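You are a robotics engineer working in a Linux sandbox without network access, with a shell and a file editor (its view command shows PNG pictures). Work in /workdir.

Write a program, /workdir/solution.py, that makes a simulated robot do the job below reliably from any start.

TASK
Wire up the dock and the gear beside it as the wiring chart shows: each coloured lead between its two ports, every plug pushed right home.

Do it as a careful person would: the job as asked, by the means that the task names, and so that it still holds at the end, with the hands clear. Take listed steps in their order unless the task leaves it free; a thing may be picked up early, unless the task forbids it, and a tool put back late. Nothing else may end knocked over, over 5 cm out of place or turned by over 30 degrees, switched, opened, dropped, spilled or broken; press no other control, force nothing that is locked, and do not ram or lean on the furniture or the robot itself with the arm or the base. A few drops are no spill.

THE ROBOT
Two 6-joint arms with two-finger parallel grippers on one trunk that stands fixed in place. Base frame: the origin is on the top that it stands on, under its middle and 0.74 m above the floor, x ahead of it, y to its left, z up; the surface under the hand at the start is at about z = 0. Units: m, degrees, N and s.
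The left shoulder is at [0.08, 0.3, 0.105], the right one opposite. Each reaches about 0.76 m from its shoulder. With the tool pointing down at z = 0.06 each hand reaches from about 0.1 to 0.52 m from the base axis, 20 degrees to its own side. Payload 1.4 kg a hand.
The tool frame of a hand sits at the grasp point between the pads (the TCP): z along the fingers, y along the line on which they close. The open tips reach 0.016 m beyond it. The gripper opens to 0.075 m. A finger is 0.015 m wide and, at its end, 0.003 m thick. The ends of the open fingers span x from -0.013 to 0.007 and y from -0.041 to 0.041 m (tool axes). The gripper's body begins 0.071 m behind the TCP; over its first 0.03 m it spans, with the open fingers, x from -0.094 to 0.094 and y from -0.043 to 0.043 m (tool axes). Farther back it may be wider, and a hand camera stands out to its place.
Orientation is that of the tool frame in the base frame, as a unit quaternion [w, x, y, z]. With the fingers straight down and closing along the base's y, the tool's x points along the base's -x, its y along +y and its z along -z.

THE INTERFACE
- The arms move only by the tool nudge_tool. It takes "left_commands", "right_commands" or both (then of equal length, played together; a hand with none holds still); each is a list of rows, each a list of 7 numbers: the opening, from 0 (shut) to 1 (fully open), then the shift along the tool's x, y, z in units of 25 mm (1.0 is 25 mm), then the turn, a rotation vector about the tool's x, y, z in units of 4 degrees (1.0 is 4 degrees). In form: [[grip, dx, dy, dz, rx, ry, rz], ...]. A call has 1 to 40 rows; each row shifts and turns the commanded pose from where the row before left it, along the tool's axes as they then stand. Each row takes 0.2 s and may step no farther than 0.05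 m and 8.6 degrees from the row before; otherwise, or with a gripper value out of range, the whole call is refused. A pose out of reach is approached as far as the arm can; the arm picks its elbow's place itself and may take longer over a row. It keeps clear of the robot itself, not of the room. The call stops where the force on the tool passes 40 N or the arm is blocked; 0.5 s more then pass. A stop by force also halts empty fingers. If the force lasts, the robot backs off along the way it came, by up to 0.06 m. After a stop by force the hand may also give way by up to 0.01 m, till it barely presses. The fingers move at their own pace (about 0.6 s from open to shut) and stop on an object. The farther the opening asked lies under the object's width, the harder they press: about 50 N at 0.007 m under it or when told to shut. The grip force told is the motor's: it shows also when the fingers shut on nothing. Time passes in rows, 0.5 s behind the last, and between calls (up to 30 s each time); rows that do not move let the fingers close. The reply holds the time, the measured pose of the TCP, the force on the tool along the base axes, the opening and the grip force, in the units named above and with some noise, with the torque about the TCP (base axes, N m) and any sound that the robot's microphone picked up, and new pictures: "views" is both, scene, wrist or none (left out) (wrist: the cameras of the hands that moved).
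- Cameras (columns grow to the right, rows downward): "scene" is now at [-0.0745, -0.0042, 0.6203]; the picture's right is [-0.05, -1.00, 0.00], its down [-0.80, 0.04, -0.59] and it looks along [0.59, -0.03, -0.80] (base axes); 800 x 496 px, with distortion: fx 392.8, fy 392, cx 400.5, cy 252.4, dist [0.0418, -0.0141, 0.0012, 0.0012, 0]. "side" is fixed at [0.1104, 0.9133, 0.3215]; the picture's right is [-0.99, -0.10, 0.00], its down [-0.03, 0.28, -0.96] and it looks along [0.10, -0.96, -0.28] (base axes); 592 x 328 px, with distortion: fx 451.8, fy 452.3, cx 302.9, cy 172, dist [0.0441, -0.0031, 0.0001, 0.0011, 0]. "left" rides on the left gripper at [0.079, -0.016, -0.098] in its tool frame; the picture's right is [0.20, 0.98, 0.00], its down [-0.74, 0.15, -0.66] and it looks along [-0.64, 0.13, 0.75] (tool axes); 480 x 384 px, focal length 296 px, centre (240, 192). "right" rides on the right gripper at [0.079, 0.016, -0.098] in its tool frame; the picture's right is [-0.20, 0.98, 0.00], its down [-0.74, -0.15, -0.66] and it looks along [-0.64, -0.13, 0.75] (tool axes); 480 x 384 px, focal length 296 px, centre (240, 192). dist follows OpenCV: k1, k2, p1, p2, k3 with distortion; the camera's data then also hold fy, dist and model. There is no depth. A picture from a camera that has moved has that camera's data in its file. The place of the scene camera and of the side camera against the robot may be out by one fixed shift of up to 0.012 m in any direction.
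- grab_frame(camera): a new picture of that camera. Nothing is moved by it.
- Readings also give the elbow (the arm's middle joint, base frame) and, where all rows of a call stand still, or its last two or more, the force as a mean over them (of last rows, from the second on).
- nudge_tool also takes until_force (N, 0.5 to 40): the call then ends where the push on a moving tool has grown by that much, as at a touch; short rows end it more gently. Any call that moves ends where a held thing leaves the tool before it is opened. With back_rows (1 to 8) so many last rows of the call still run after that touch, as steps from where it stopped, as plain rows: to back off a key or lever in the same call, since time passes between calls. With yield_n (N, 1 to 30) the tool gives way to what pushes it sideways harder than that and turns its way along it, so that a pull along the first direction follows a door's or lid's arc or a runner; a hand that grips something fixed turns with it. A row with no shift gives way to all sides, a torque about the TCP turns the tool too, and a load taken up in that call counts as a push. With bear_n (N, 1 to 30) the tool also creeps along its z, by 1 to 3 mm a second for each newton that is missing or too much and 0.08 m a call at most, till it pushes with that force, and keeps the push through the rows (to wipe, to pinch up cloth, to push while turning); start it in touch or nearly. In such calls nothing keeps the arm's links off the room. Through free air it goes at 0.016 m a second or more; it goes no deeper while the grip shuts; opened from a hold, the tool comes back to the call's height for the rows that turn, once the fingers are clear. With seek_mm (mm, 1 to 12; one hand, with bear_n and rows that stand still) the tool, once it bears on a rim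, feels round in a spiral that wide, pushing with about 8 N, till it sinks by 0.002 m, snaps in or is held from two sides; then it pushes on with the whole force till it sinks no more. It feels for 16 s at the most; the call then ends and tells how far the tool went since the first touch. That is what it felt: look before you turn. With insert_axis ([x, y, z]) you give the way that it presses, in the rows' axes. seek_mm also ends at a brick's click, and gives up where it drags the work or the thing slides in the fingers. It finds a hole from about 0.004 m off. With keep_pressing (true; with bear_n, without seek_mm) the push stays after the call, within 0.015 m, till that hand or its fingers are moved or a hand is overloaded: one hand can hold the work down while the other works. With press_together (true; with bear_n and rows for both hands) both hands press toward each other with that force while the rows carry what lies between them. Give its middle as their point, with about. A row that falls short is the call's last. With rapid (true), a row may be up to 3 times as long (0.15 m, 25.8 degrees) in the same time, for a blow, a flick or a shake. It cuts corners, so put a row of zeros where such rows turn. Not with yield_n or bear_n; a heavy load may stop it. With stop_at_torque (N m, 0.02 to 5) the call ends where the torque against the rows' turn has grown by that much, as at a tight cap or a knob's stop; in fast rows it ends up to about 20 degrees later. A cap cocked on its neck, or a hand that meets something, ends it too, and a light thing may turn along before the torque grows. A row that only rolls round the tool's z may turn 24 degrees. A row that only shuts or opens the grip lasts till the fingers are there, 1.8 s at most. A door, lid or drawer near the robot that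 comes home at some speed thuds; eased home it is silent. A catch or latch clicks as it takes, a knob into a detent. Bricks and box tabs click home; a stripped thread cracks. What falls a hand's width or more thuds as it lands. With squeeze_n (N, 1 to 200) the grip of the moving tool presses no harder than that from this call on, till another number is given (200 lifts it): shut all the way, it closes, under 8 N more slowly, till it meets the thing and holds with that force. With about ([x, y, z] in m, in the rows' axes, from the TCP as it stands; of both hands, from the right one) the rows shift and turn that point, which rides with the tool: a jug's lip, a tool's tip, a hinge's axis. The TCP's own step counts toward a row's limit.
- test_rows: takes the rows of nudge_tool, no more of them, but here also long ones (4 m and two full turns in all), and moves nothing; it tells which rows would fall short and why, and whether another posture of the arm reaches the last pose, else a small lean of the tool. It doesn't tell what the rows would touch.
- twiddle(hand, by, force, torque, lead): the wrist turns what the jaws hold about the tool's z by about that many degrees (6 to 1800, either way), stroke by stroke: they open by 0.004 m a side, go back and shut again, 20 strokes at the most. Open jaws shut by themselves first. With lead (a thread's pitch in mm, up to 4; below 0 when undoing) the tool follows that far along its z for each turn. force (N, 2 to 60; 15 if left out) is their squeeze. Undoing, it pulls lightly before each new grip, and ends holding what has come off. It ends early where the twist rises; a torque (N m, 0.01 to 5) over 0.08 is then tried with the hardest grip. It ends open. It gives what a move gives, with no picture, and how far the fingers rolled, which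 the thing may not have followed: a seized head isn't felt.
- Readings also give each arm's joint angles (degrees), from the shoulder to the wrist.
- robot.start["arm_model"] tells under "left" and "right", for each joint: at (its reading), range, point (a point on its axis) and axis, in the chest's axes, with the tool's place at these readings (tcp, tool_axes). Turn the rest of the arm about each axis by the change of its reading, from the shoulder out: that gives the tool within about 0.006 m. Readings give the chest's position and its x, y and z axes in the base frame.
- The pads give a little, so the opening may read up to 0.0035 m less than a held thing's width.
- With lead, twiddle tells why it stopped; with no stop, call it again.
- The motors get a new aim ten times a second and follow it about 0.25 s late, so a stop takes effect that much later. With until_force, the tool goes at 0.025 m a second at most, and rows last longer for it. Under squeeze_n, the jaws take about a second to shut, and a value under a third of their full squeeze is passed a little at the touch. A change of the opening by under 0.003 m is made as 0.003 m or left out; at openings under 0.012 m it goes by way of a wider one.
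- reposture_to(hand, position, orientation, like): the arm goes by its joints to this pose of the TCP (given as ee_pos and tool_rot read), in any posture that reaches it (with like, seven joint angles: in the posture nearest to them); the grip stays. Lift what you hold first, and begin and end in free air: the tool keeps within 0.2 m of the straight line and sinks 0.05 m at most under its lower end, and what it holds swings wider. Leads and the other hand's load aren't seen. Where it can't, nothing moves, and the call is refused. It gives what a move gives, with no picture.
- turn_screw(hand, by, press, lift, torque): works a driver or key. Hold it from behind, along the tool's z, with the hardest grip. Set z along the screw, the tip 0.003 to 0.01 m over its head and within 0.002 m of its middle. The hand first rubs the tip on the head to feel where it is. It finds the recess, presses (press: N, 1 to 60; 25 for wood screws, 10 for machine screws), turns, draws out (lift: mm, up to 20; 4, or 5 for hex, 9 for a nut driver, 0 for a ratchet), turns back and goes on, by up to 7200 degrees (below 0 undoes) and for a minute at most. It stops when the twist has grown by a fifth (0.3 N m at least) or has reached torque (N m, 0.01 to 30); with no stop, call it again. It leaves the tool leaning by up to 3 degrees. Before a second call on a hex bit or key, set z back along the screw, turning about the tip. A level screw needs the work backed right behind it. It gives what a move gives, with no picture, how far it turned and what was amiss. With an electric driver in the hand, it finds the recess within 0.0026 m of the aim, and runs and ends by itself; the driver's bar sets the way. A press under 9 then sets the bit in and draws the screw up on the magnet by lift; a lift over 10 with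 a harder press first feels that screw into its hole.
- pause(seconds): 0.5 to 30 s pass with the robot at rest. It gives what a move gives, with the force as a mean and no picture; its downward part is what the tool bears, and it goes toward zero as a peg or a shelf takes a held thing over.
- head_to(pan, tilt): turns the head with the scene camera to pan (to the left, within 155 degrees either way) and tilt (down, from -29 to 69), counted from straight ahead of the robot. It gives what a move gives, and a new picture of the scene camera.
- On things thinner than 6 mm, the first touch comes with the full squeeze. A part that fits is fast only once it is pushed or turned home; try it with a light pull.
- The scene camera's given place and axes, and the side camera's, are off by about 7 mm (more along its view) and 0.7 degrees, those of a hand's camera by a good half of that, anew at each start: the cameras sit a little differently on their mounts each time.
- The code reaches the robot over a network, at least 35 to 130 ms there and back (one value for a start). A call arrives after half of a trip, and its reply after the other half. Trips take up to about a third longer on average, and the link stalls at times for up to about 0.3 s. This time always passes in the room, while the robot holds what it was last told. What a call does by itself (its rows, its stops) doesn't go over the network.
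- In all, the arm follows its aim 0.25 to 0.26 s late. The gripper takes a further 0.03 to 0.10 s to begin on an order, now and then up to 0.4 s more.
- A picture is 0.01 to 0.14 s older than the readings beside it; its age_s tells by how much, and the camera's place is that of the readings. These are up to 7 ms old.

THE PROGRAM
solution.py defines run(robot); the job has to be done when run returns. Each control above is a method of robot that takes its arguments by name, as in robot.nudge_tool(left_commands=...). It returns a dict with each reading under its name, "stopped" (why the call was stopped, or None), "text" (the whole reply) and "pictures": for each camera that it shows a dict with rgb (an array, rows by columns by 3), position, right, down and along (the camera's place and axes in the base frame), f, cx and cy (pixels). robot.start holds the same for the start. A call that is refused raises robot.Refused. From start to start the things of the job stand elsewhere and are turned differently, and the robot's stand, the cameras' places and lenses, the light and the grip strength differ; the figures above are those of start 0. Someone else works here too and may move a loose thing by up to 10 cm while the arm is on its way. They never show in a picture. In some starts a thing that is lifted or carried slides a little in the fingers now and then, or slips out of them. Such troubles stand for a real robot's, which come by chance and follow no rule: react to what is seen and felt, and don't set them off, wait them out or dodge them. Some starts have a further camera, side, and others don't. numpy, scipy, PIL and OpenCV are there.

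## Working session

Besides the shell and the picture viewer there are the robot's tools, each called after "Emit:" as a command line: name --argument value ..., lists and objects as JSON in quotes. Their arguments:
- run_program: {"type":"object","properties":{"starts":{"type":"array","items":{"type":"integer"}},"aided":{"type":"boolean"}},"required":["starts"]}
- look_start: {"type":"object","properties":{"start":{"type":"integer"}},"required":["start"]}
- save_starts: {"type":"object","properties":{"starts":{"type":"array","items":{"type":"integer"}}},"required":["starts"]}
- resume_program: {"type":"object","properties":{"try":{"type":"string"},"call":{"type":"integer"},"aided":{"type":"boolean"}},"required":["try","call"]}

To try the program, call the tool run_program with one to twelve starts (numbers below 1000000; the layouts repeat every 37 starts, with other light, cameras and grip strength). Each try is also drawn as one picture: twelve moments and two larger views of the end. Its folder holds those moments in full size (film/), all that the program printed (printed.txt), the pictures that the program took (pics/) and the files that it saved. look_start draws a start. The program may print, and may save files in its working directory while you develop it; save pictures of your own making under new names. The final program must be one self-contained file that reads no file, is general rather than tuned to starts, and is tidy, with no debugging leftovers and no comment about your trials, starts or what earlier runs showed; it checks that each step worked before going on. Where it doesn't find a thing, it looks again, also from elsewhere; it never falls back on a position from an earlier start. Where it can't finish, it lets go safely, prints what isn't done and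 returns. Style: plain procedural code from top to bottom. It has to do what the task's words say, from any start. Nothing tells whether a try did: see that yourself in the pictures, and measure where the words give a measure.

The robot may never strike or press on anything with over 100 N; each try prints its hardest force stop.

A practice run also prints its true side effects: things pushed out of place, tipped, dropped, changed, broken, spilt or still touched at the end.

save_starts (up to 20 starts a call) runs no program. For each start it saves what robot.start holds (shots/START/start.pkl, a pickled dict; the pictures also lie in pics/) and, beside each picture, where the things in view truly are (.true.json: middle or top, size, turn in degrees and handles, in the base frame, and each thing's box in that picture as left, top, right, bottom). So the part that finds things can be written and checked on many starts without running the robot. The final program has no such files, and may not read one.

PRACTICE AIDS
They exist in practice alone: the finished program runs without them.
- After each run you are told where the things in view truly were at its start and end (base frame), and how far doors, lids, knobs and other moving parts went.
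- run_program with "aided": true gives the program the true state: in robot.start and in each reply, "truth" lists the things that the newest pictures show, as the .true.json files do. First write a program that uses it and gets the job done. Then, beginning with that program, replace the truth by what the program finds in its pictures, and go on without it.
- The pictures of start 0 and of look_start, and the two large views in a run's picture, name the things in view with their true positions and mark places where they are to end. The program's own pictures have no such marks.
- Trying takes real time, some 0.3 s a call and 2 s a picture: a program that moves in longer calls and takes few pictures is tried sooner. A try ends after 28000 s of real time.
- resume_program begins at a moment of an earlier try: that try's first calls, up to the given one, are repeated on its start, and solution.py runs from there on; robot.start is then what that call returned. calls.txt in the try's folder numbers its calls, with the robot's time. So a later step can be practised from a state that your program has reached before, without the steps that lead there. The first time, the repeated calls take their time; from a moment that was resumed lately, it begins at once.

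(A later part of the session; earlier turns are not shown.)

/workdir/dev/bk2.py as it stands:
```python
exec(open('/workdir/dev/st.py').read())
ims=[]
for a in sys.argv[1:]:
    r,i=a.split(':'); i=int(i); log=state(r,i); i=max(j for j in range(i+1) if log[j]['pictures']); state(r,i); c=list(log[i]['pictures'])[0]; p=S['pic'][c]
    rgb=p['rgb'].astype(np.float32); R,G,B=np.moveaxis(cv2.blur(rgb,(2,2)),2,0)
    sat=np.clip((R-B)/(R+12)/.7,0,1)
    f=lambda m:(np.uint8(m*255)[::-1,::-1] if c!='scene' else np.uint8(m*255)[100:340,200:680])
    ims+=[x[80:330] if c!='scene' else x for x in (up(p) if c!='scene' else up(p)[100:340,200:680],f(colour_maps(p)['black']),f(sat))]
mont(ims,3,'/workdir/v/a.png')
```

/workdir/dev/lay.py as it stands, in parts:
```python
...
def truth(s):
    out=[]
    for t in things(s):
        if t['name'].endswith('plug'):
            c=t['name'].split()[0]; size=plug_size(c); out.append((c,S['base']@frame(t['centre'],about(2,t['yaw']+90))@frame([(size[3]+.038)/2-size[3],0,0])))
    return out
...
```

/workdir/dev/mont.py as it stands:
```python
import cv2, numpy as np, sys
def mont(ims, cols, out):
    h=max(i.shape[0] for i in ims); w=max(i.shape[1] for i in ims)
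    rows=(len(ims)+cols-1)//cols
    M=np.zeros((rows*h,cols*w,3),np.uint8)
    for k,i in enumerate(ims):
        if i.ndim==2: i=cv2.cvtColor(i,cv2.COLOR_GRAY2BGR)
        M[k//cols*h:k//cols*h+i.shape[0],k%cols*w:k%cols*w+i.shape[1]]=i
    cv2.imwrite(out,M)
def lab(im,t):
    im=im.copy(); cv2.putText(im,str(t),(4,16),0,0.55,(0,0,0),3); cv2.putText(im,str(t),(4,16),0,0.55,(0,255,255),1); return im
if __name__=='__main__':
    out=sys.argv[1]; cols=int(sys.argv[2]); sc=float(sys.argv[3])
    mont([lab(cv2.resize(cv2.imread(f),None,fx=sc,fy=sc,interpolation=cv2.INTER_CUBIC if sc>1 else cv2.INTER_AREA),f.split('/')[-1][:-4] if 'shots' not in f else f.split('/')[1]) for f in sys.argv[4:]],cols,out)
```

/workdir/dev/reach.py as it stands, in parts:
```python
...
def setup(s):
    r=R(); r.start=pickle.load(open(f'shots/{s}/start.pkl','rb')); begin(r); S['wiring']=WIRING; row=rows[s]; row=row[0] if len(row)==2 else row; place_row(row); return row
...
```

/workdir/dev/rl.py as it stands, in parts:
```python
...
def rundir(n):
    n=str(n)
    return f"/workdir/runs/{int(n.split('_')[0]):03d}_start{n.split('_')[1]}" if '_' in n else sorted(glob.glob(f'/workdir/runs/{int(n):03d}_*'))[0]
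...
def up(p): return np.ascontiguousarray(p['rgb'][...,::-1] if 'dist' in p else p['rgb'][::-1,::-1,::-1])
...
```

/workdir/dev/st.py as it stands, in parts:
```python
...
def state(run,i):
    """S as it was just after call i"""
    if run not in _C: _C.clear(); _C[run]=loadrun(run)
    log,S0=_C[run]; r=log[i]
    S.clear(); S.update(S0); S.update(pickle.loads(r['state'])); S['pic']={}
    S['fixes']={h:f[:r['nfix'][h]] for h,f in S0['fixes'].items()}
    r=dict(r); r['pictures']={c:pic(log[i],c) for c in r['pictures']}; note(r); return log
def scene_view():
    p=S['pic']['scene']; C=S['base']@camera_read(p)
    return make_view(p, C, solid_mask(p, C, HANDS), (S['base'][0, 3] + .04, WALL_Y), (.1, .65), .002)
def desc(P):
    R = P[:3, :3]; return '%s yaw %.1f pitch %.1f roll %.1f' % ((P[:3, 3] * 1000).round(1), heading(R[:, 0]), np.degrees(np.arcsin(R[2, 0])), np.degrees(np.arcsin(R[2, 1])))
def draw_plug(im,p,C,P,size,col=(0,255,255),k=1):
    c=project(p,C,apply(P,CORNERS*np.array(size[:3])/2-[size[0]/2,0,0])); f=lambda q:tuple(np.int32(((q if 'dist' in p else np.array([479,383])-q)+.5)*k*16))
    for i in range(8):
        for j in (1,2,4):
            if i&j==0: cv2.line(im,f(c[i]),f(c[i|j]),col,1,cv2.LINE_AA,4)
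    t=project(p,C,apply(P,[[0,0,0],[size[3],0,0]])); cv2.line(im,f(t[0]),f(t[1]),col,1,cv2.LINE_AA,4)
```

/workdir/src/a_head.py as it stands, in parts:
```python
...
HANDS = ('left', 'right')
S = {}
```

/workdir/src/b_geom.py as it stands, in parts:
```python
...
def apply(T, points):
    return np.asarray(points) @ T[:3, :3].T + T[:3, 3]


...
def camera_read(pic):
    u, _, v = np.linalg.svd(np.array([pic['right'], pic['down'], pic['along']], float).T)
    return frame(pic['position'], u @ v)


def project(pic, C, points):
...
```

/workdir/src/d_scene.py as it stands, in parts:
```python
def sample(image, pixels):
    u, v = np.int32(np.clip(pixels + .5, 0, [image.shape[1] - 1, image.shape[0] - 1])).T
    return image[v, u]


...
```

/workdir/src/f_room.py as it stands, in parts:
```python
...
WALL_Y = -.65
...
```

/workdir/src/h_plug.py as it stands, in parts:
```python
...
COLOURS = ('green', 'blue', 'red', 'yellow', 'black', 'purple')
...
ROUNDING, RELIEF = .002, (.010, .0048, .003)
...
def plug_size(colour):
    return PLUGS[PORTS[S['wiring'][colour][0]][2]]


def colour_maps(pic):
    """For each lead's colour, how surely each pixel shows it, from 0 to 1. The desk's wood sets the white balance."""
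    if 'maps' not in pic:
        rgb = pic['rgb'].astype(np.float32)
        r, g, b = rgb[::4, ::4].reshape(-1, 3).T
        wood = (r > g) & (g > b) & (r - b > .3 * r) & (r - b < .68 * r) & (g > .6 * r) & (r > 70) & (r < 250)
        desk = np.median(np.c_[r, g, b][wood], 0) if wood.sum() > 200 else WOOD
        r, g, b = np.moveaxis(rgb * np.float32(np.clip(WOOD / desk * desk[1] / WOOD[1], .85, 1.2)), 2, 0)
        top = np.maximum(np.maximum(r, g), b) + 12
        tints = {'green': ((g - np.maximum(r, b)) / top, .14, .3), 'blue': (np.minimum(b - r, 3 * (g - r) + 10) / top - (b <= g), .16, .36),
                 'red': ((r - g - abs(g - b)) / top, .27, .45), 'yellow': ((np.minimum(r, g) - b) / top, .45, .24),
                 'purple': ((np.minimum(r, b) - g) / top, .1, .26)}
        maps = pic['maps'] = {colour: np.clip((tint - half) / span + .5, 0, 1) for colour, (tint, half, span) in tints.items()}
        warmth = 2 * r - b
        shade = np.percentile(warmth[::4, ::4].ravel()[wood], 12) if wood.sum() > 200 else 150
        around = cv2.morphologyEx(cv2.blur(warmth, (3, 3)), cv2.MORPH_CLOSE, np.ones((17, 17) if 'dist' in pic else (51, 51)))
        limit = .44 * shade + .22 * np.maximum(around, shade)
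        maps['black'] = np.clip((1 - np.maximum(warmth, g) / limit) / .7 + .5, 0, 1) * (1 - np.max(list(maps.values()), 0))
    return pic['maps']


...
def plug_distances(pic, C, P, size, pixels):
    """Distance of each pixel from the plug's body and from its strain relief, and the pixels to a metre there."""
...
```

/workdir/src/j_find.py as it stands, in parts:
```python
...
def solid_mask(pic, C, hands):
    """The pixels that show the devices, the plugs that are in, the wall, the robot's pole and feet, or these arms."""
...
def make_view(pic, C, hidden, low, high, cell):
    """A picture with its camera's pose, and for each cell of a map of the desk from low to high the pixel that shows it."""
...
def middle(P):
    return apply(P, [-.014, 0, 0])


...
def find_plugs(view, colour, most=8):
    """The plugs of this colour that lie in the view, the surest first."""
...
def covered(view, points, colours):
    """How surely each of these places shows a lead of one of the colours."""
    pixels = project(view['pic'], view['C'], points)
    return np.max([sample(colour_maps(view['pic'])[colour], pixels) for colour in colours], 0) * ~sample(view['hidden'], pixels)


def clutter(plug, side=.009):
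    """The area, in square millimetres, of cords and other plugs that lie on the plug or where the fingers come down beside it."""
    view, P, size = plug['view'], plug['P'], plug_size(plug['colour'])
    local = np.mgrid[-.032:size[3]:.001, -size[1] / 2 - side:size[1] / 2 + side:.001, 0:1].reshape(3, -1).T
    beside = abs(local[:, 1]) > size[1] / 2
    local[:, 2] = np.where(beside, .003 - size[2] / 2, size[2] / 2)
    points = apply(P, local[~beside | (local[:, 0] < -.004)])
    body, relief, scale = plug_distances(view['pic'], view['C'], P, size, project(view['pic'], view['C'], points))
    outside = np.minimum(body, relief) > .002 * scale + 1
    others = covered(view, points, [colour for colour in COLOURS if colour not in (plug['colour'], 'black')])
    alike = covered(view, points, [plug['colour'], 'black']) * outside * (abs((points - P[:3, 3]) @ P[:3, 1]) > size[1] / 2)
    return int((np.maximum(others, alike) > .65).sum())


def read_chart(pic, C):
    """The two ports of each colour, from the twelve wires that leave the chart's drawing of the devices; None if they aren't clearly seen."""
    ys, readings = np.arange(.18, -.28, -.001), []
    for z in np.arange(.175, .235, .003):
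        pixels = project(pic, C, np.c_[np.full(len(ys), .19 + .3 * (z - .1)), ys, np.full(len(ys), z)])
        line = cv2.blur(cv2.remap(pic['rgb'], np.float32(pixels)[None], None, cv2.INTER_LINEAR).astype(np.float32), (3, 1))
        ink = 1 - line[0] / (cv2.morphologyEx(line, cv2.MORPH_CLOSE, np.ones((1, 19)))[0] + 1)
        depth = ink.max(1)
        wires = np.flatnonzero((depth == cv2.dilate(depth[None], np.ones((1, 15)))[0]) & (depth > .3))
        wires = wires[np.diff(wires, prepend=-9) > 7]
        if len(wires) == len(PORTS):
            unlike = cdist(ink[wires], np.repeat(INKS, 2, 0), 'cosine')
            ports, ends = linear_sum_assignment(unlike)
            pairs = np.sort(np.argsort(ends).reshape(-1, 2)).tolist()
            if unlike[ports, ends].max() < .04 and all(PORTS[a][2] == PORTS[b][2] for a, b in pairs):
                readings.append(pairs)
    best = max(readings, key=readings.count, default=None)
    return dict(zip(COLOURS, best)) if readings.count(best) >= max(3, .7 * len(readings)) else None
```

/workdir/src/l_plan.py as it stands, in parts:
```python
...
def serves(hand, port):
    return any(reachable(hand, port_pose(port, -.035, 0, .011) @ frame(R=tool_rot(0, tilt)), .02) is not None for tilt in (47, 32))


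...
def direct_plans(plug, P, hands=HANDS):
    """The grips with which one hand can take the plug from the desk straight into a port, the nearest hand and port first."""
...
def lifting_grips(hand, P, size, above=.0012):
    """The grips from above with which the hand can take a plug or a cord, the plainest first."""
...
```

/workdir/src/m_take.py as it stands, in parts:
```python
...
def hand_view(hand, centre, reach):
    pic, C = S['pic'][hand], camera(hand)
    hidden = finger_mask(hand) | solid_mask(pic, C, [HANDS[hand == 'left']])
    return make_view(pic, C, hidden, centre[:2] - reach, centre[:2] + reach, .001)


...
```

View /workdir/v/a.png

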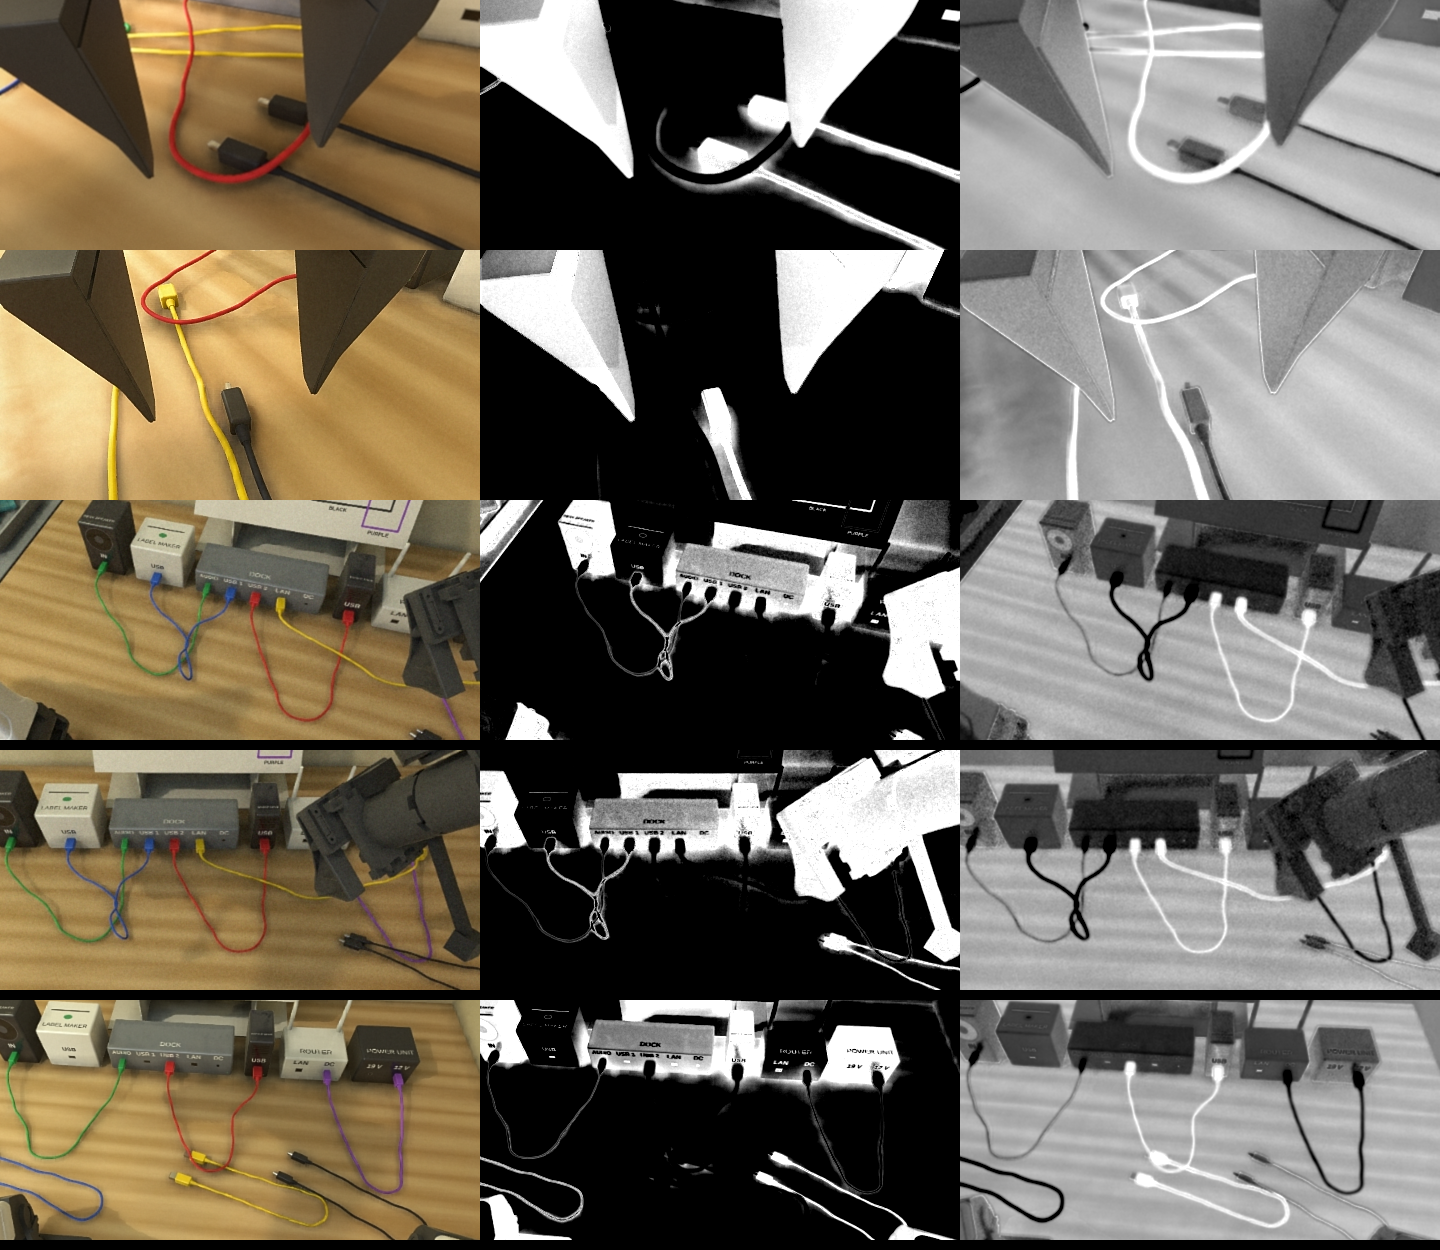

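```bash
cd /workdir; cat > dev/det2.py <<'E'
import sys; sys.path.insert(0,'dev')
from lay import *
cols=sys.argv[1].split(',')
tot={c:[0,0,0,[],[]] for c in cols}
for s in range(37):
    setup(s); p=S['pic']['scene']; C=S['base']@camera_read(p)
    v=make_view(p,C,solid_mask(p,C,HANDS),(S['base'][0,3]+.04,WALL_Y),(.1,.65),.002)
    T=truth(s)
    for c in cols:
        tr=[P for k,P in T if k==c and not sample(v['hidden'],project(p,C,middle(P)))[0]]
        F=find_plugs(v,c); tot[c][0]+=len(tr)
        used=set()
        for P in tr:
            m=[i for i,f in enumerate(F) if np.linalg.norm(middle(f['P'])[:2]-middle(P)[:2])<.024 and f['P'][:3,0]@P[:3,0]>.8]
            if m: tot[c][1]+=1; used|=set(m); tot[c][3].append(F[m[0]]['sure'])
            else: print(s,c,'missed',middle(P).round(2))
        for i,f in enumerate(F):
            if i not in used and not any(np.linalg.norm(middle(f['P'])[:2]-middle(P)[:2])<.024 for k,P in T if k==c): tot[c][4].append((s,round(float(f['sure']),2),*middle(f['P'])[:2].round(2).tolist()))
for c,t in tot.items(): print(c,t[:2],np.percentile(t[3],[0,5,25,50]).round(2),'false',t[4])
E
python3 dev/det2.py black
python3 - <<'E'
s=open('/workdir/src/h_plug.py').read()
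s=s.replace("""        maps['black'] = np.clip((1 - np.maximum(warmth, g) / limit) / .7 + .5, 0, 1) * (1 - np.max(list(maps.values()), 0))
""","""        brown = (r - b) / top
        grey = np.clip((.82 - brown / (np.median(brown[::4, ::4].ravel()[wood]) if wood.sum() > 200 else .5)) / .3 + .5, 0, 1)
        maps['black'] = np.minimum(grey, np.clip((1 - np.maximum(warmth, g) / limit) / .7 + .5, 0, 1)) * (1 - np.max(list(maps.values()), 0))
""")
open('/workdir/src/h_plug.py','w').write(s)
E
python3 dev/det2.py black; rm -f v/a.png; python3 dev/bk2.py 25_4:300 25_2:288 25_2:259 25_4:391 25_23:481 25_2:258
```

```text
17 black missed [-0.25 -0.3   0.01]
17 black missed [-0.21 -0.34  0.01]
22 black missed [-0.28 -0.26  0.01]
black [61, 58] [0.59 0.72 0.86 0.89] false [(3, 0.36, 0.04, 0.49), (4, 0.43, -0.37, -0.45), (7, 0.37, 0.01, 0.59), (9, 0.4, -0.38, -0.41), (10, 0.4, -0.37, -0.53), (16, 0.37, -0.36, -0.65), (17, 0.92, -0.21, -0.31), (17, 0.88, -0.25, -0.27), (21, 0.39, -0.34, -0.26), (25, 0.36, -0.38, -0.54), (26, 0.36, -0.18, 0.26), (26, 0.35, 0.04, 0.51), (27, 0.37, -0.11, -0.28), (28, 0.43, -0.13, -0.22), (28, 0.36, -0.07, -0.21)]
1 black missed [-0.17 -0.36  0.01]
1 black missed [-0.11 -0.36  0.01]
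3 black missed [-0.24 -0.24  0.01]
3 black missed [-0.2  -0.27  0.01]
4 black missed [-0.21 -0.16  0.01]
6 black missed [-0.25 -0.26  0.01]
6 black missed [-0.2  -0.25  0.01]
9 black missed [-0.33 -0.22  0.01]
9 black missed [-0.27 -0.2   0.01]
12 black missed [-0.28 -0.21  0.01]
14 black missed [-0.28 -0.2   0.01]
16 black missed [-0.17 -0.33  0.01]
17 black missed [-0.25 -0.3   0.01]
17 black missed [-0.21 -0.34  0.01]
22 black missed [-0.28 -0.26  0.01]
24 black missed [-0.34 -0.22  0.01]
24 black missed [-0.29 -0.22  0.01]
27 black missed [-0.11 -0.16  0.01]
27 black missed [-0.06 -0.16  0.01]
28 black missed [-0.04 -0.17  0.01]
29 black missed [-0.23 -0.24  0.01]
29 black missed [-0.19 -0.27  0.01]
30 black missed [-0.29 -0.14  0.01]
30 black missed [-0.24 -0.15  0.01]
31 black missed [-0.3  -0.25  0.01]
31 black missed [-0.25 -0.26  0.01]
32 black missed [-0.34 -0.16  0.01]
32 black missed [-0.29 -0.17  0.01]
black [61, 33] [0.36 0.42 0.46 0.51] false [(4, 0.4, -0.37, -0.45), (7, 0.38, 0.01, 0.59), (9, 0.4, -0.38, -0.41), (10, 0.43, -0.37, -0.53), (16, 0.39, -0.36, -0.65), (25, 0.4, -0.38, -0.54), (33, 0.37, 0.08, 0.39)]
```

View /workdir/v/a.png

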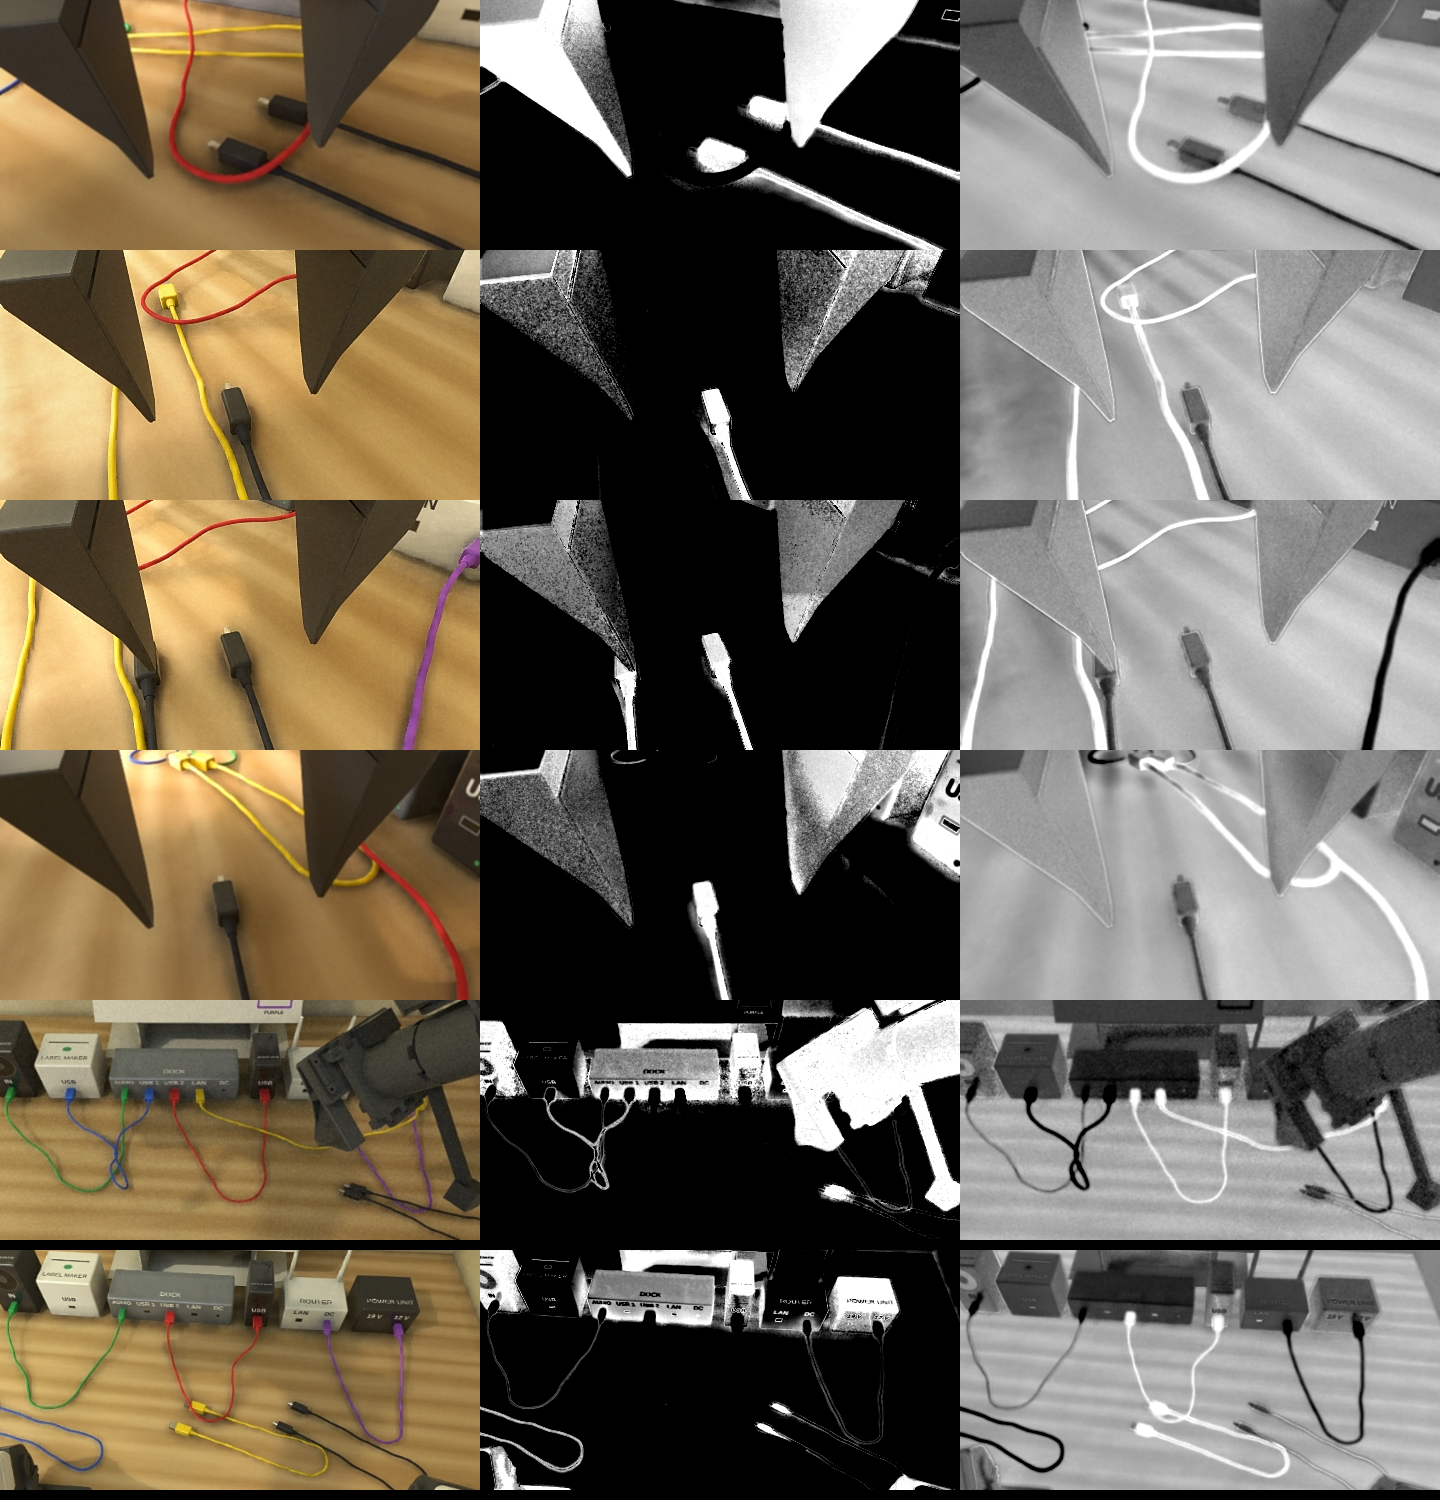

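```bash
cd /workdir; python3 - <<'E'
s=open('/workdir/src/h_plug.py').read()
s=s.replace("""        brown = (r - b) / top
        grey = np.clip((.82 - brown / (np.median(brown[::4, ::4].ravel()[wood]) if wood.sum() > 200 else .5)) / .3 + .5, 0, 1)
        maps['black'] = np.minimum(grey, np.clip((1 - np.maximum(warmth, g) / limit) / .7 + .5, 0, 1)) * (1 - np.max(list(maps.values()), 0))
""","""        dark = (1 - np.maximum(warmth, g) / limit) / .7
        if 'dist' not in pic:  # from close by, a shadow is as brown as the wood and a black lead is not
            brown = cv2.blur((r - b) / top, (2, 2))
            dark = np.minimum(dark, (.86 - brown / (np.median(brown[::4, ::4].ravel()[wood]) if wood.sum() > 200 else .5)) / .3)
        maps['black'] = np.clip(dark + .5, 0, 1) * (1 - np.max(list(maps.values()), 0))
""").replace("cv2.blur((r - b) / top, (2, 2))","cv2.GaussianBlur((r - b) / top, (0, 0), .6)")
open('/workdir/src/h_plug.py','w').write(s)
E
cat dev/ins.py; python3 dev/ins.py 25; grep -h "push False" runs/025_start4/dbg.txt | sed 's/  */ /g'
```

```text
import re,sys,glob
for run in sys.argv[1:]:
  for f in sorted(glob.glob(f'/workdir/runs/{int(run.split("_")[0]):03d}_start{run.split("_")[1] if "_" in run else "*"}/dbg.txt')):
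    print(f.split('/')[-2]); c={}
    for l in open(f):
        v=[list(map(float,x.split())) for x in re.findall(r'\[([-\d\. ]+)\]',l)]
        if 'look_closely' in l: c={'cl':re.findall(r'clutter (\S+)',l)[0]}
        if 'two_grips' in l: c['re']='R'
        if 'rear_rise' in l: c['rise']=l.split('->')[1].split()[0][-3:]; c['tilt']=l.split('tilt')[1].split()[0][:2]; c['back']=v[0][0]; c['n']=0
        if ' feel ' in l: c['lev']=v[-2][0]
        if ' peck ' in l: c['n']+=1; c['yz']=v[-2]
        if ' push ' in l: c['np']=len(v); c['end']=v[-1]
        if 'plug_in' in l: w=l.split(); print(' ',w[0],w[2][0],w[3][:3],w[4],w[6][0],' '.join(f'{k}={str(x).replace(" ","")}' for k,x in c.items()))
025_start2
  91 r red 7 T cl=0 rise=040 tilt=45 back=-25.2 n=2 lev=17.6 yz=[3.0,-1.0,1.7] np=7 end=[8.1,0.4,1.0]
  120 r red 4 T cl=0 rise=015 tilt=45 back=-25.5 n=1 lev=6.4 yz=[3.5,-2.4,1.4] np=6 end=[8.3,-1.3,0.5]
  157 l gre 2 T cl=0 re=R rise=012 tilt=45 back=-25.9 n=1 lev=-1.9 yz=[3.2,1.2,2.0] np=7 end=[13.5,-0.2,1.1]
  187 l gre 0 T cl=0 rise=000 tilt=47 back=-32.0 n=1 lev=2.3 yz=[3.1,-1.7,1.7] np=7 end=[13.9,-1.3,1.2]
  223 r pur 11 T cl=0 rise=009 tilt=44 back=-27.2 n=2 lev=3.6 yz=[2.8,1.9,1.4] np=8 end=[8.5,0.2,0.5]
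  253 r pur 9 T cl=0 rise=012 tilt=45 back=-26.4 n=1 lev=2.1 yz=[3.3,-1.0,1.9] np=7 end=[8.3,-0.0,0.8]
  282 r bla 10 T cl=0 rise=017 tilt=29 back=-27.0 n=1 lev=4.1 yz=[3.3,-2.0,2.1] np=6 end=[8.4,-2.8,1.6]
  311 r bla 6 T cl=95 rise=029 tilt=30 back=-25.9 n=1 lev=7.8 yz=[2.8,-2.1,2.5] np=6 end=[8.1,-1.4,2.8]
  341 r yel 8 T cl=51 rise=018 tilt=44 back=-25.9 n=1 lev=3.2 yz=[3.2,0.3,2.7] np=7 end=[12.8,-0.3,1.2]
  371 r yel 5 T cl=0 rise=016 tilt=45 back=-26.1 n=1 lev=3.1 yz=[5.1,-3.2,2.4] np=7 end=[12.8,-1.9,1.3]
  400 l blu 3 T cl=0 rise=002 tilt=30 back=-26.7 n=1 lev=1.9 yz=[3.3,1.0,2.3] np=6 end=[8.7,1.3,1.9]
  443 l blu 1 T cl=0 re=R rise=032 tilt=45 back=-26.3 n=2 lev=5.3 yz=[3.0,-1.4,-0.0] np=8 end=[8.2,-0.0,-1.4]
025_start23
  90 r red 7 T cl=0 rise=008 tilt=44 back=-26.8 n=1 lev=2.7 yz=[2.7,-1.0,1.7] np=7 end=[8.3,-0.6,0.8]
  119 r red 4 T cl=0 rise=011 tilt=45 back=-27.4 n=1 lev=2.5 yz=[3.4,-0.8,1.7] np=6 end=[8.5,-0.2,1.0]
  149 l gre 2 T cl=0 rise=011 tilt=44 back=-26.2 n=1 lev=0.2 yz=[4.3,1.8,1.9] np=7 end=[13.7,1.5,0.7]
  233 l gre 0 F cl=124 rise=011 tilt=47 back=-30.8 n=13 lev=-3.6 yz=[1.6,-2.1,1.2]
  271 l gre 0 T cl=0 rise=012 tilt=47 back=-32.4 n=1 lev=2.5 yz=[3.2,-1.3,2.4] np=9 end=[13.9,0.2,2.9]
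  301 r yel 8 T cl=0 rise=008 tilt=45 back=-27.0 n=1 lev=1.7 yz=[3.6,-0.5,1.5] np=7 end=[12.4,-0.6,0.2]
  331 r yel 5 T cl=0 rise=012 tilt=45 back=-26.0 n=1 lev=2.5 yz=[5.0,-1.5,1.7] np=7 end=[12.4,-0.2,0.8]
  371 r pur 11 T cl=192 rise=046 tilt=46 back=-23.6 n=3 lev=9.2 yz=[3.1,-0.8,3.4] np=7 end=[8.7,-1.9,2.8]
  402 r pur 9 T cl=0 rise=015 tilt=45 back=-27.0 n=1 lev=4.1 yz=[3.3,0.0,1.3] np=8 end=[9.0,0.1,0.1]
  431 l blu 1 T cl=0 rise=010 tilt=45 back=-26.3 n=1 lev=-0.0 yz=[3.8,1.0,2.6] np=7 end=[8.7,-0.1,2.3]
  461 l blu 3 T cl=0 rise=009 tilt=45 back=-26.3 n=1 lev=2.3 yz=[2.8,0.8,2.7] np=7 end=[7.9,-0.4,1.9]
025_start4
  95 r pur 11 T cl=0 re=R rise=005 tilt=45 back=-26.5 n=1 lev=2.8 yz=[3.3,1.0,1.5] np=7 end=[9.0,0.4,0.0]
  125 r pur 9 T cl=9 rise=003 tilt=45 back=-27.1 n=1 lev=2.0 yz=[3.7,0.7,1.5] np=7 end=[8.9,0.7,0.9]
  171 l gre 2 T cl=13 re=R rise=016 tilt=30 back=-25.5 n=3 lev=4.5 yz=[5.4,1.6,3.5] np=6 end=[12.9,1.1,2.9]
  229 l gre 0 T cl=38 re=R rise=019 tilt=46 back=-31.8 n=5 lev=14.1 yz=[3.9,-2.9,3.2] np=8 end=[14.1,-3.5,1.6]
  263 r red 7 T cl=0 rise=001 tilt=45 back=-26.4 n=2 lev=2.8 yz=[3.2,-1.3,1.7] np=6 end=[8.5,-0.3,1.0]
  292 r red 4 T cl=0 rise=001 tilt=45 back=-26.7 n=1 lev=3.7 yz=[3.3,-1.3,1.6] np=6 end=[8.3,-1.0,0.5]
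  334 r bla 10 F cl=191 rise=043 tilt=46 back=-25.2 n=2 lev=16.1 yz=[3.9,1.7,-1.2] np=11 end=[3.6,1.6,-2.5]
  378 l blu 1 T cl=9 re=R rise=005 tilt=45 back=-26.1 n=1 lev=1.6 yz=[3.0,0.9,2.6] np=8 end=[8.6,0.6,1.4]
  415 r bla 10 T cl=0 rise=one tilt=44 back=-26.4 n=1 lev=-0.0 yz=[3.0,0.1,2.3] np=7 end=[9.1,0.4,0.6]
  505 r bla 6 T cl=0 rise=010 tilt=45 back=-25.6 n=3 lev=6.3 yz=[3.0,-0.8,3.5] np=7 end=[8.4,0.1,2.7]
  586 l blu 3 F cl=0 re=R rise=one tilt=30 back=-25.7 n=6 lev=-4.6 yz=[3.4,4.5,-0.8] np=11 end=[7.5,4.0,-1.1]
  626 r yel 5 F cl=0 rise=007 tilt=44 back=-26.5 n=1 lev=2.5 yz=[3.6,-1.2,-0.3] np=11 end=[8.7,-0.7,-0.9]
333 push False [ 4.7 2.2 -0.8] [ 5.4 2.6 -0.5] [ 5.8 2.7 -0.2] [6.4 2.5 0.4] [7.3 2.8 1. ] [7.4 3. 1.1] [ 4.5 1.7 -1.6]STOP [8.3 2.9 1.4] [ 7. 2.5 -0.7] [ 4.6 1.5 -2.1] [ 3.6 1.6 -2.5]
585 push False [6.5 5.6 0.4] [8. 6.2 1. ] [9. 7.1 1.6] [10.7 7.8 2.4] [12.4 8.6 3.1] [13.5 8.8 2.8] [14. 8.9 2.9] [7.7 4. 0. ]STOP [10.9 6.7 2.1] [8.5 5. 0.1] [ 7.5 4. -1.1]
625 push False [ 4.6 -1.8 0.2] [ 5.7 -2.4 0.8] [ 9.6 -3.1 1.6] [11.7 -4.2 1.5] [13.4 -4.9 1.6] [13.9 -4.9 1.3] [14.7 -5.6 1.8] [15.2 -5.5 1.7] [13.1 -4.2 0.2] [ 9.8 -1.8 -0.8] [ 8.7 -0.7 -0.9]
```

```bash
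cd /workdir; ./lg 25_4 505 600 | grep -v "feel\|push\|rear_rise\|peck"; cat > dev/bh.py <<'E'
exec(open('/workdir/dev/st.py').read())
log=state('25_4',510); 
for i in range(506,515):
    if log[i]['pictures']: state('25_4',i); print(i,list(log[i]['pictures'])); break
v=scene_view(); p=find_plugs(v,'blue')[0]; p['ports']=[3]; print(desc(p['P']), S['arm']['left']['points'][0], S['arm']['right']['points'][0])
print([(q['hand'],desc(q['T'])) for q in direct_plans(p,p['P'])])
for h in HANDS: print(h,len(list(lifting_grips(h,p['P'],plug_size('blue')))),serves(h,3))
E
python3 dev/bh.py
```

```text
505 plug_in right black 6 -> True
510 choose_plug -> blue [-186 306.9 6] yaw 101.2 sure 0.58 [3]
510 look_closely right -> None clutter None
515 choose_plug -> blue [-186.6 304.7 6] yaw 101.4 sure 0.60 [3]
517 look_closely right -> None clutter None
522 choose_plug -> blue [-185 309.7 6] yaw 99.8 sure 0.62 [3]
525 look_closely left -> blue [-186.1 303.6 6] yaw 101.2 sure 1.04 clutter 0
529 take left 0.0290 -> 0.0170 off [1.1 -0.1 -1.3] F [1 0 3]
532 carry left 0.0290 -> True
536 take_in_two_grips left 0.0290 -> 0.0170 [-183.4 303.9 6] yaw 90.0 off [0.5 1.3 0.1]
582 >> stopped in row 1 (left hand): the arm was blocked; the commanded pose is now the measured one
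586 plug_in left blue 3 -> False
587 >> stopped in row 1 (left hand): the held thing left the tool; the commanded pose is now the measured one
591 put_away left blue -> None
596 choose_plug -> yellow [-197.8 26.4 7] yaw 120.1 sure 0.73 [5]
597 look_closely right -> yellow [-200.3 29.9 7] yaw 121.7 sure 1.00 clutter 0
510 ['scene']
[-186.   306.9    6. ] yaw 101.2 pitch 0.0 roll 0.0 [-0.4012  0.2856  0.0623] [-0.4091 -0.313   0.0634]
[('right', '[-179.7  275.5   17. ] yaw -78.8 pitch -47.0 roll 0.0')]
left 42 True
right 0 True
```

```bash
cd /workdir; python3 - <<'E'
import re
s=open('src/h_plug.py').read()
s=s.replace("""else .5)) / .3)
""","""else .5)) / .3)
            dark = cv2.morphologyEx(dark, cv2.MORPH_OPEN, np.ones((3, 3)))
""")
open('src/h_plug.py','w').write(s)
s=open('src/j_find.py').read()
a=s.index('def clutter('); b=s.index('def read_chart')
s=s[:a]+'''def crossings(plug):
    """How far behind the body's front other leads lie on the plug or on the first part of its cord, as a list of distances."""
    P, size = plug['P'], plug_size(plug['colour'])
    backs, others = np.arange(-size[3], .1, .001), [colour for colour in COLOURS if colour != plug['colour']]
    spine = np.r_[apply(P, [[size[3], 0, 0], [-size[0] - RELIEF[0], 0, 0]])[:, :2], plug['cord']]
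    marks = np.r_[-size[3], size[0] + RELIEF[0] + .008 * np.arange(len(spine) - 1)]
    heights = np.interp(backs, [-.001, 0, size[0], size[0] + .002, .06], [.008, size[2], size[2], .009, .004])
    points = np.c_[np.interp(backs, marks, spine[:, 0]), np.interp(backs, marks, spine[:, 1]), heights]
    over_tip = covered(plug['view'], points, [colour for colour in others if colour != 'black'])
    on_top = np.where(backs < .002, over_tip, covered(plug['view'], points, others)) > .6
    return backs[1:][on_top[1:] & on_top[:-1]]


def crowding(plug):
    """The area, in square millimetres, of cords and other plugs that lie where the fingers come down beside the plug."""
    view, P, size = plug['view'], plug['P'], plug_size(plug['colour'])
    points = apply(P, [(x, side * (size[1] / 2 + y), .003 - size[2] / 2) for x in np.arange(-.028, -.006, .001)
                       for y in np.arange(.001, .009, .001) for side in (1, -1)])
    body, relief, scale = plug_distances(view['pic'], view['C'], P, size, project(view['pic'], view['C'], points))
    outside = np.minimum(body, relief) > .002 * scale + 1
    others = covered(view, points, [colour for colour in COLOURS if colour not in (plug['colour'], 'black')])
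    return int((np.maximum(others, covered(view, points, [plug['colour'], 'black']) * outside) > .65).sum())


'''+s[b:]
open('src/j_find.py','w').write(s)
E
cat > dev/cl.py <<'E'
exec(open('/workdir/dev/st.py').read())
import re
ims=[]
for run in sys.argv[1:]:
    for l in open(rundir(run)+'/dbg.txt'):
        m=re.match(r'(\d+) look_closely (\w+) -> (\w+) \[([^\]]*)\]',l)
        if not m: continue
        i=int(m[1]); h=m[2]; c=m[3]; at=np.array(m[4].split(),float)/1000
        state(run,i); v=hand_view(h,at,.12); F=find_plugs(v,c)
        if not F: print(run,i,c,'none'); continue
        p=min(F,key=lambda p:np.linalg.norm(p['P'][:3,3]-at)); cr=crossings(p); cw=crowding(p)
        if len(cr) or cw>5 or c=='black':
            print(run,i,c,'sure %.2f'%p['sure'],'d',((p['P'][:2,3]-at[:2])*1000).round(1),(cr*1000).round().astype(int).tolist(),cw)
            im=cv2.resize(up(v['pic']),None,fx=2,fy=2); draw_plug(im,v['pic'],v['C'],p['P'],plug_size(c),k=2)
            for q in project(v['pic'],v['C'],np.insert(p['cord'],2,.003,axis=1)): cv2.circle(im,tuple(np.int32((np.array([479,383])-q)*2)),2,(255,255,0),-1)
            x,y=np.int32((np.array([479,383])-project(v['pic'],v['C'],apply(p['P'],[-.03,0,0]))[0])*2); im=np.pad(im,((140,140),(140,140),(0,0)))
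            ims.append(lab(im[y:y+280,x:x+280],f'{run} {i}'))
mont(ims,5,'/workdir/v/a.png')
E
rm -f v/a.png; python3 dev/cl.py 25_2 25_4 25_23
```

```text
25_2 259 black sure 0.85 d [ 0.4 -0.3] [] 0
25_2 288 black sure 0.81 d [0.7 0.3] [] 71
25_2 317 yellow sure 1.04 d [-0. -0.] [54, 55, 56, 57] 0
25_4 177 green sure 1.02 d [ 0.  -0.1] [] 10
25_4 300 black sure 0.51 d [10.1 -0.2] [31, 32, 33, 34, 35] 89
25_4 346 blue sure 1.01 d [ 0.  -0.1] [99] 0
25_4 391 black sure 0.92 d [0.3 0.5] [] 0
25_4 471 black sure 0.67 d [2.7 2.8] [] 2
25_4 525 blue sure 1.03 d [-0.  0.] [91, 92] 0
25_23 155 green sure 1.11 d [-0.  0.] [99] 84
25_23 337 purple sure 0.84 d [-0.1 -0.2] [30, 31] 109
```

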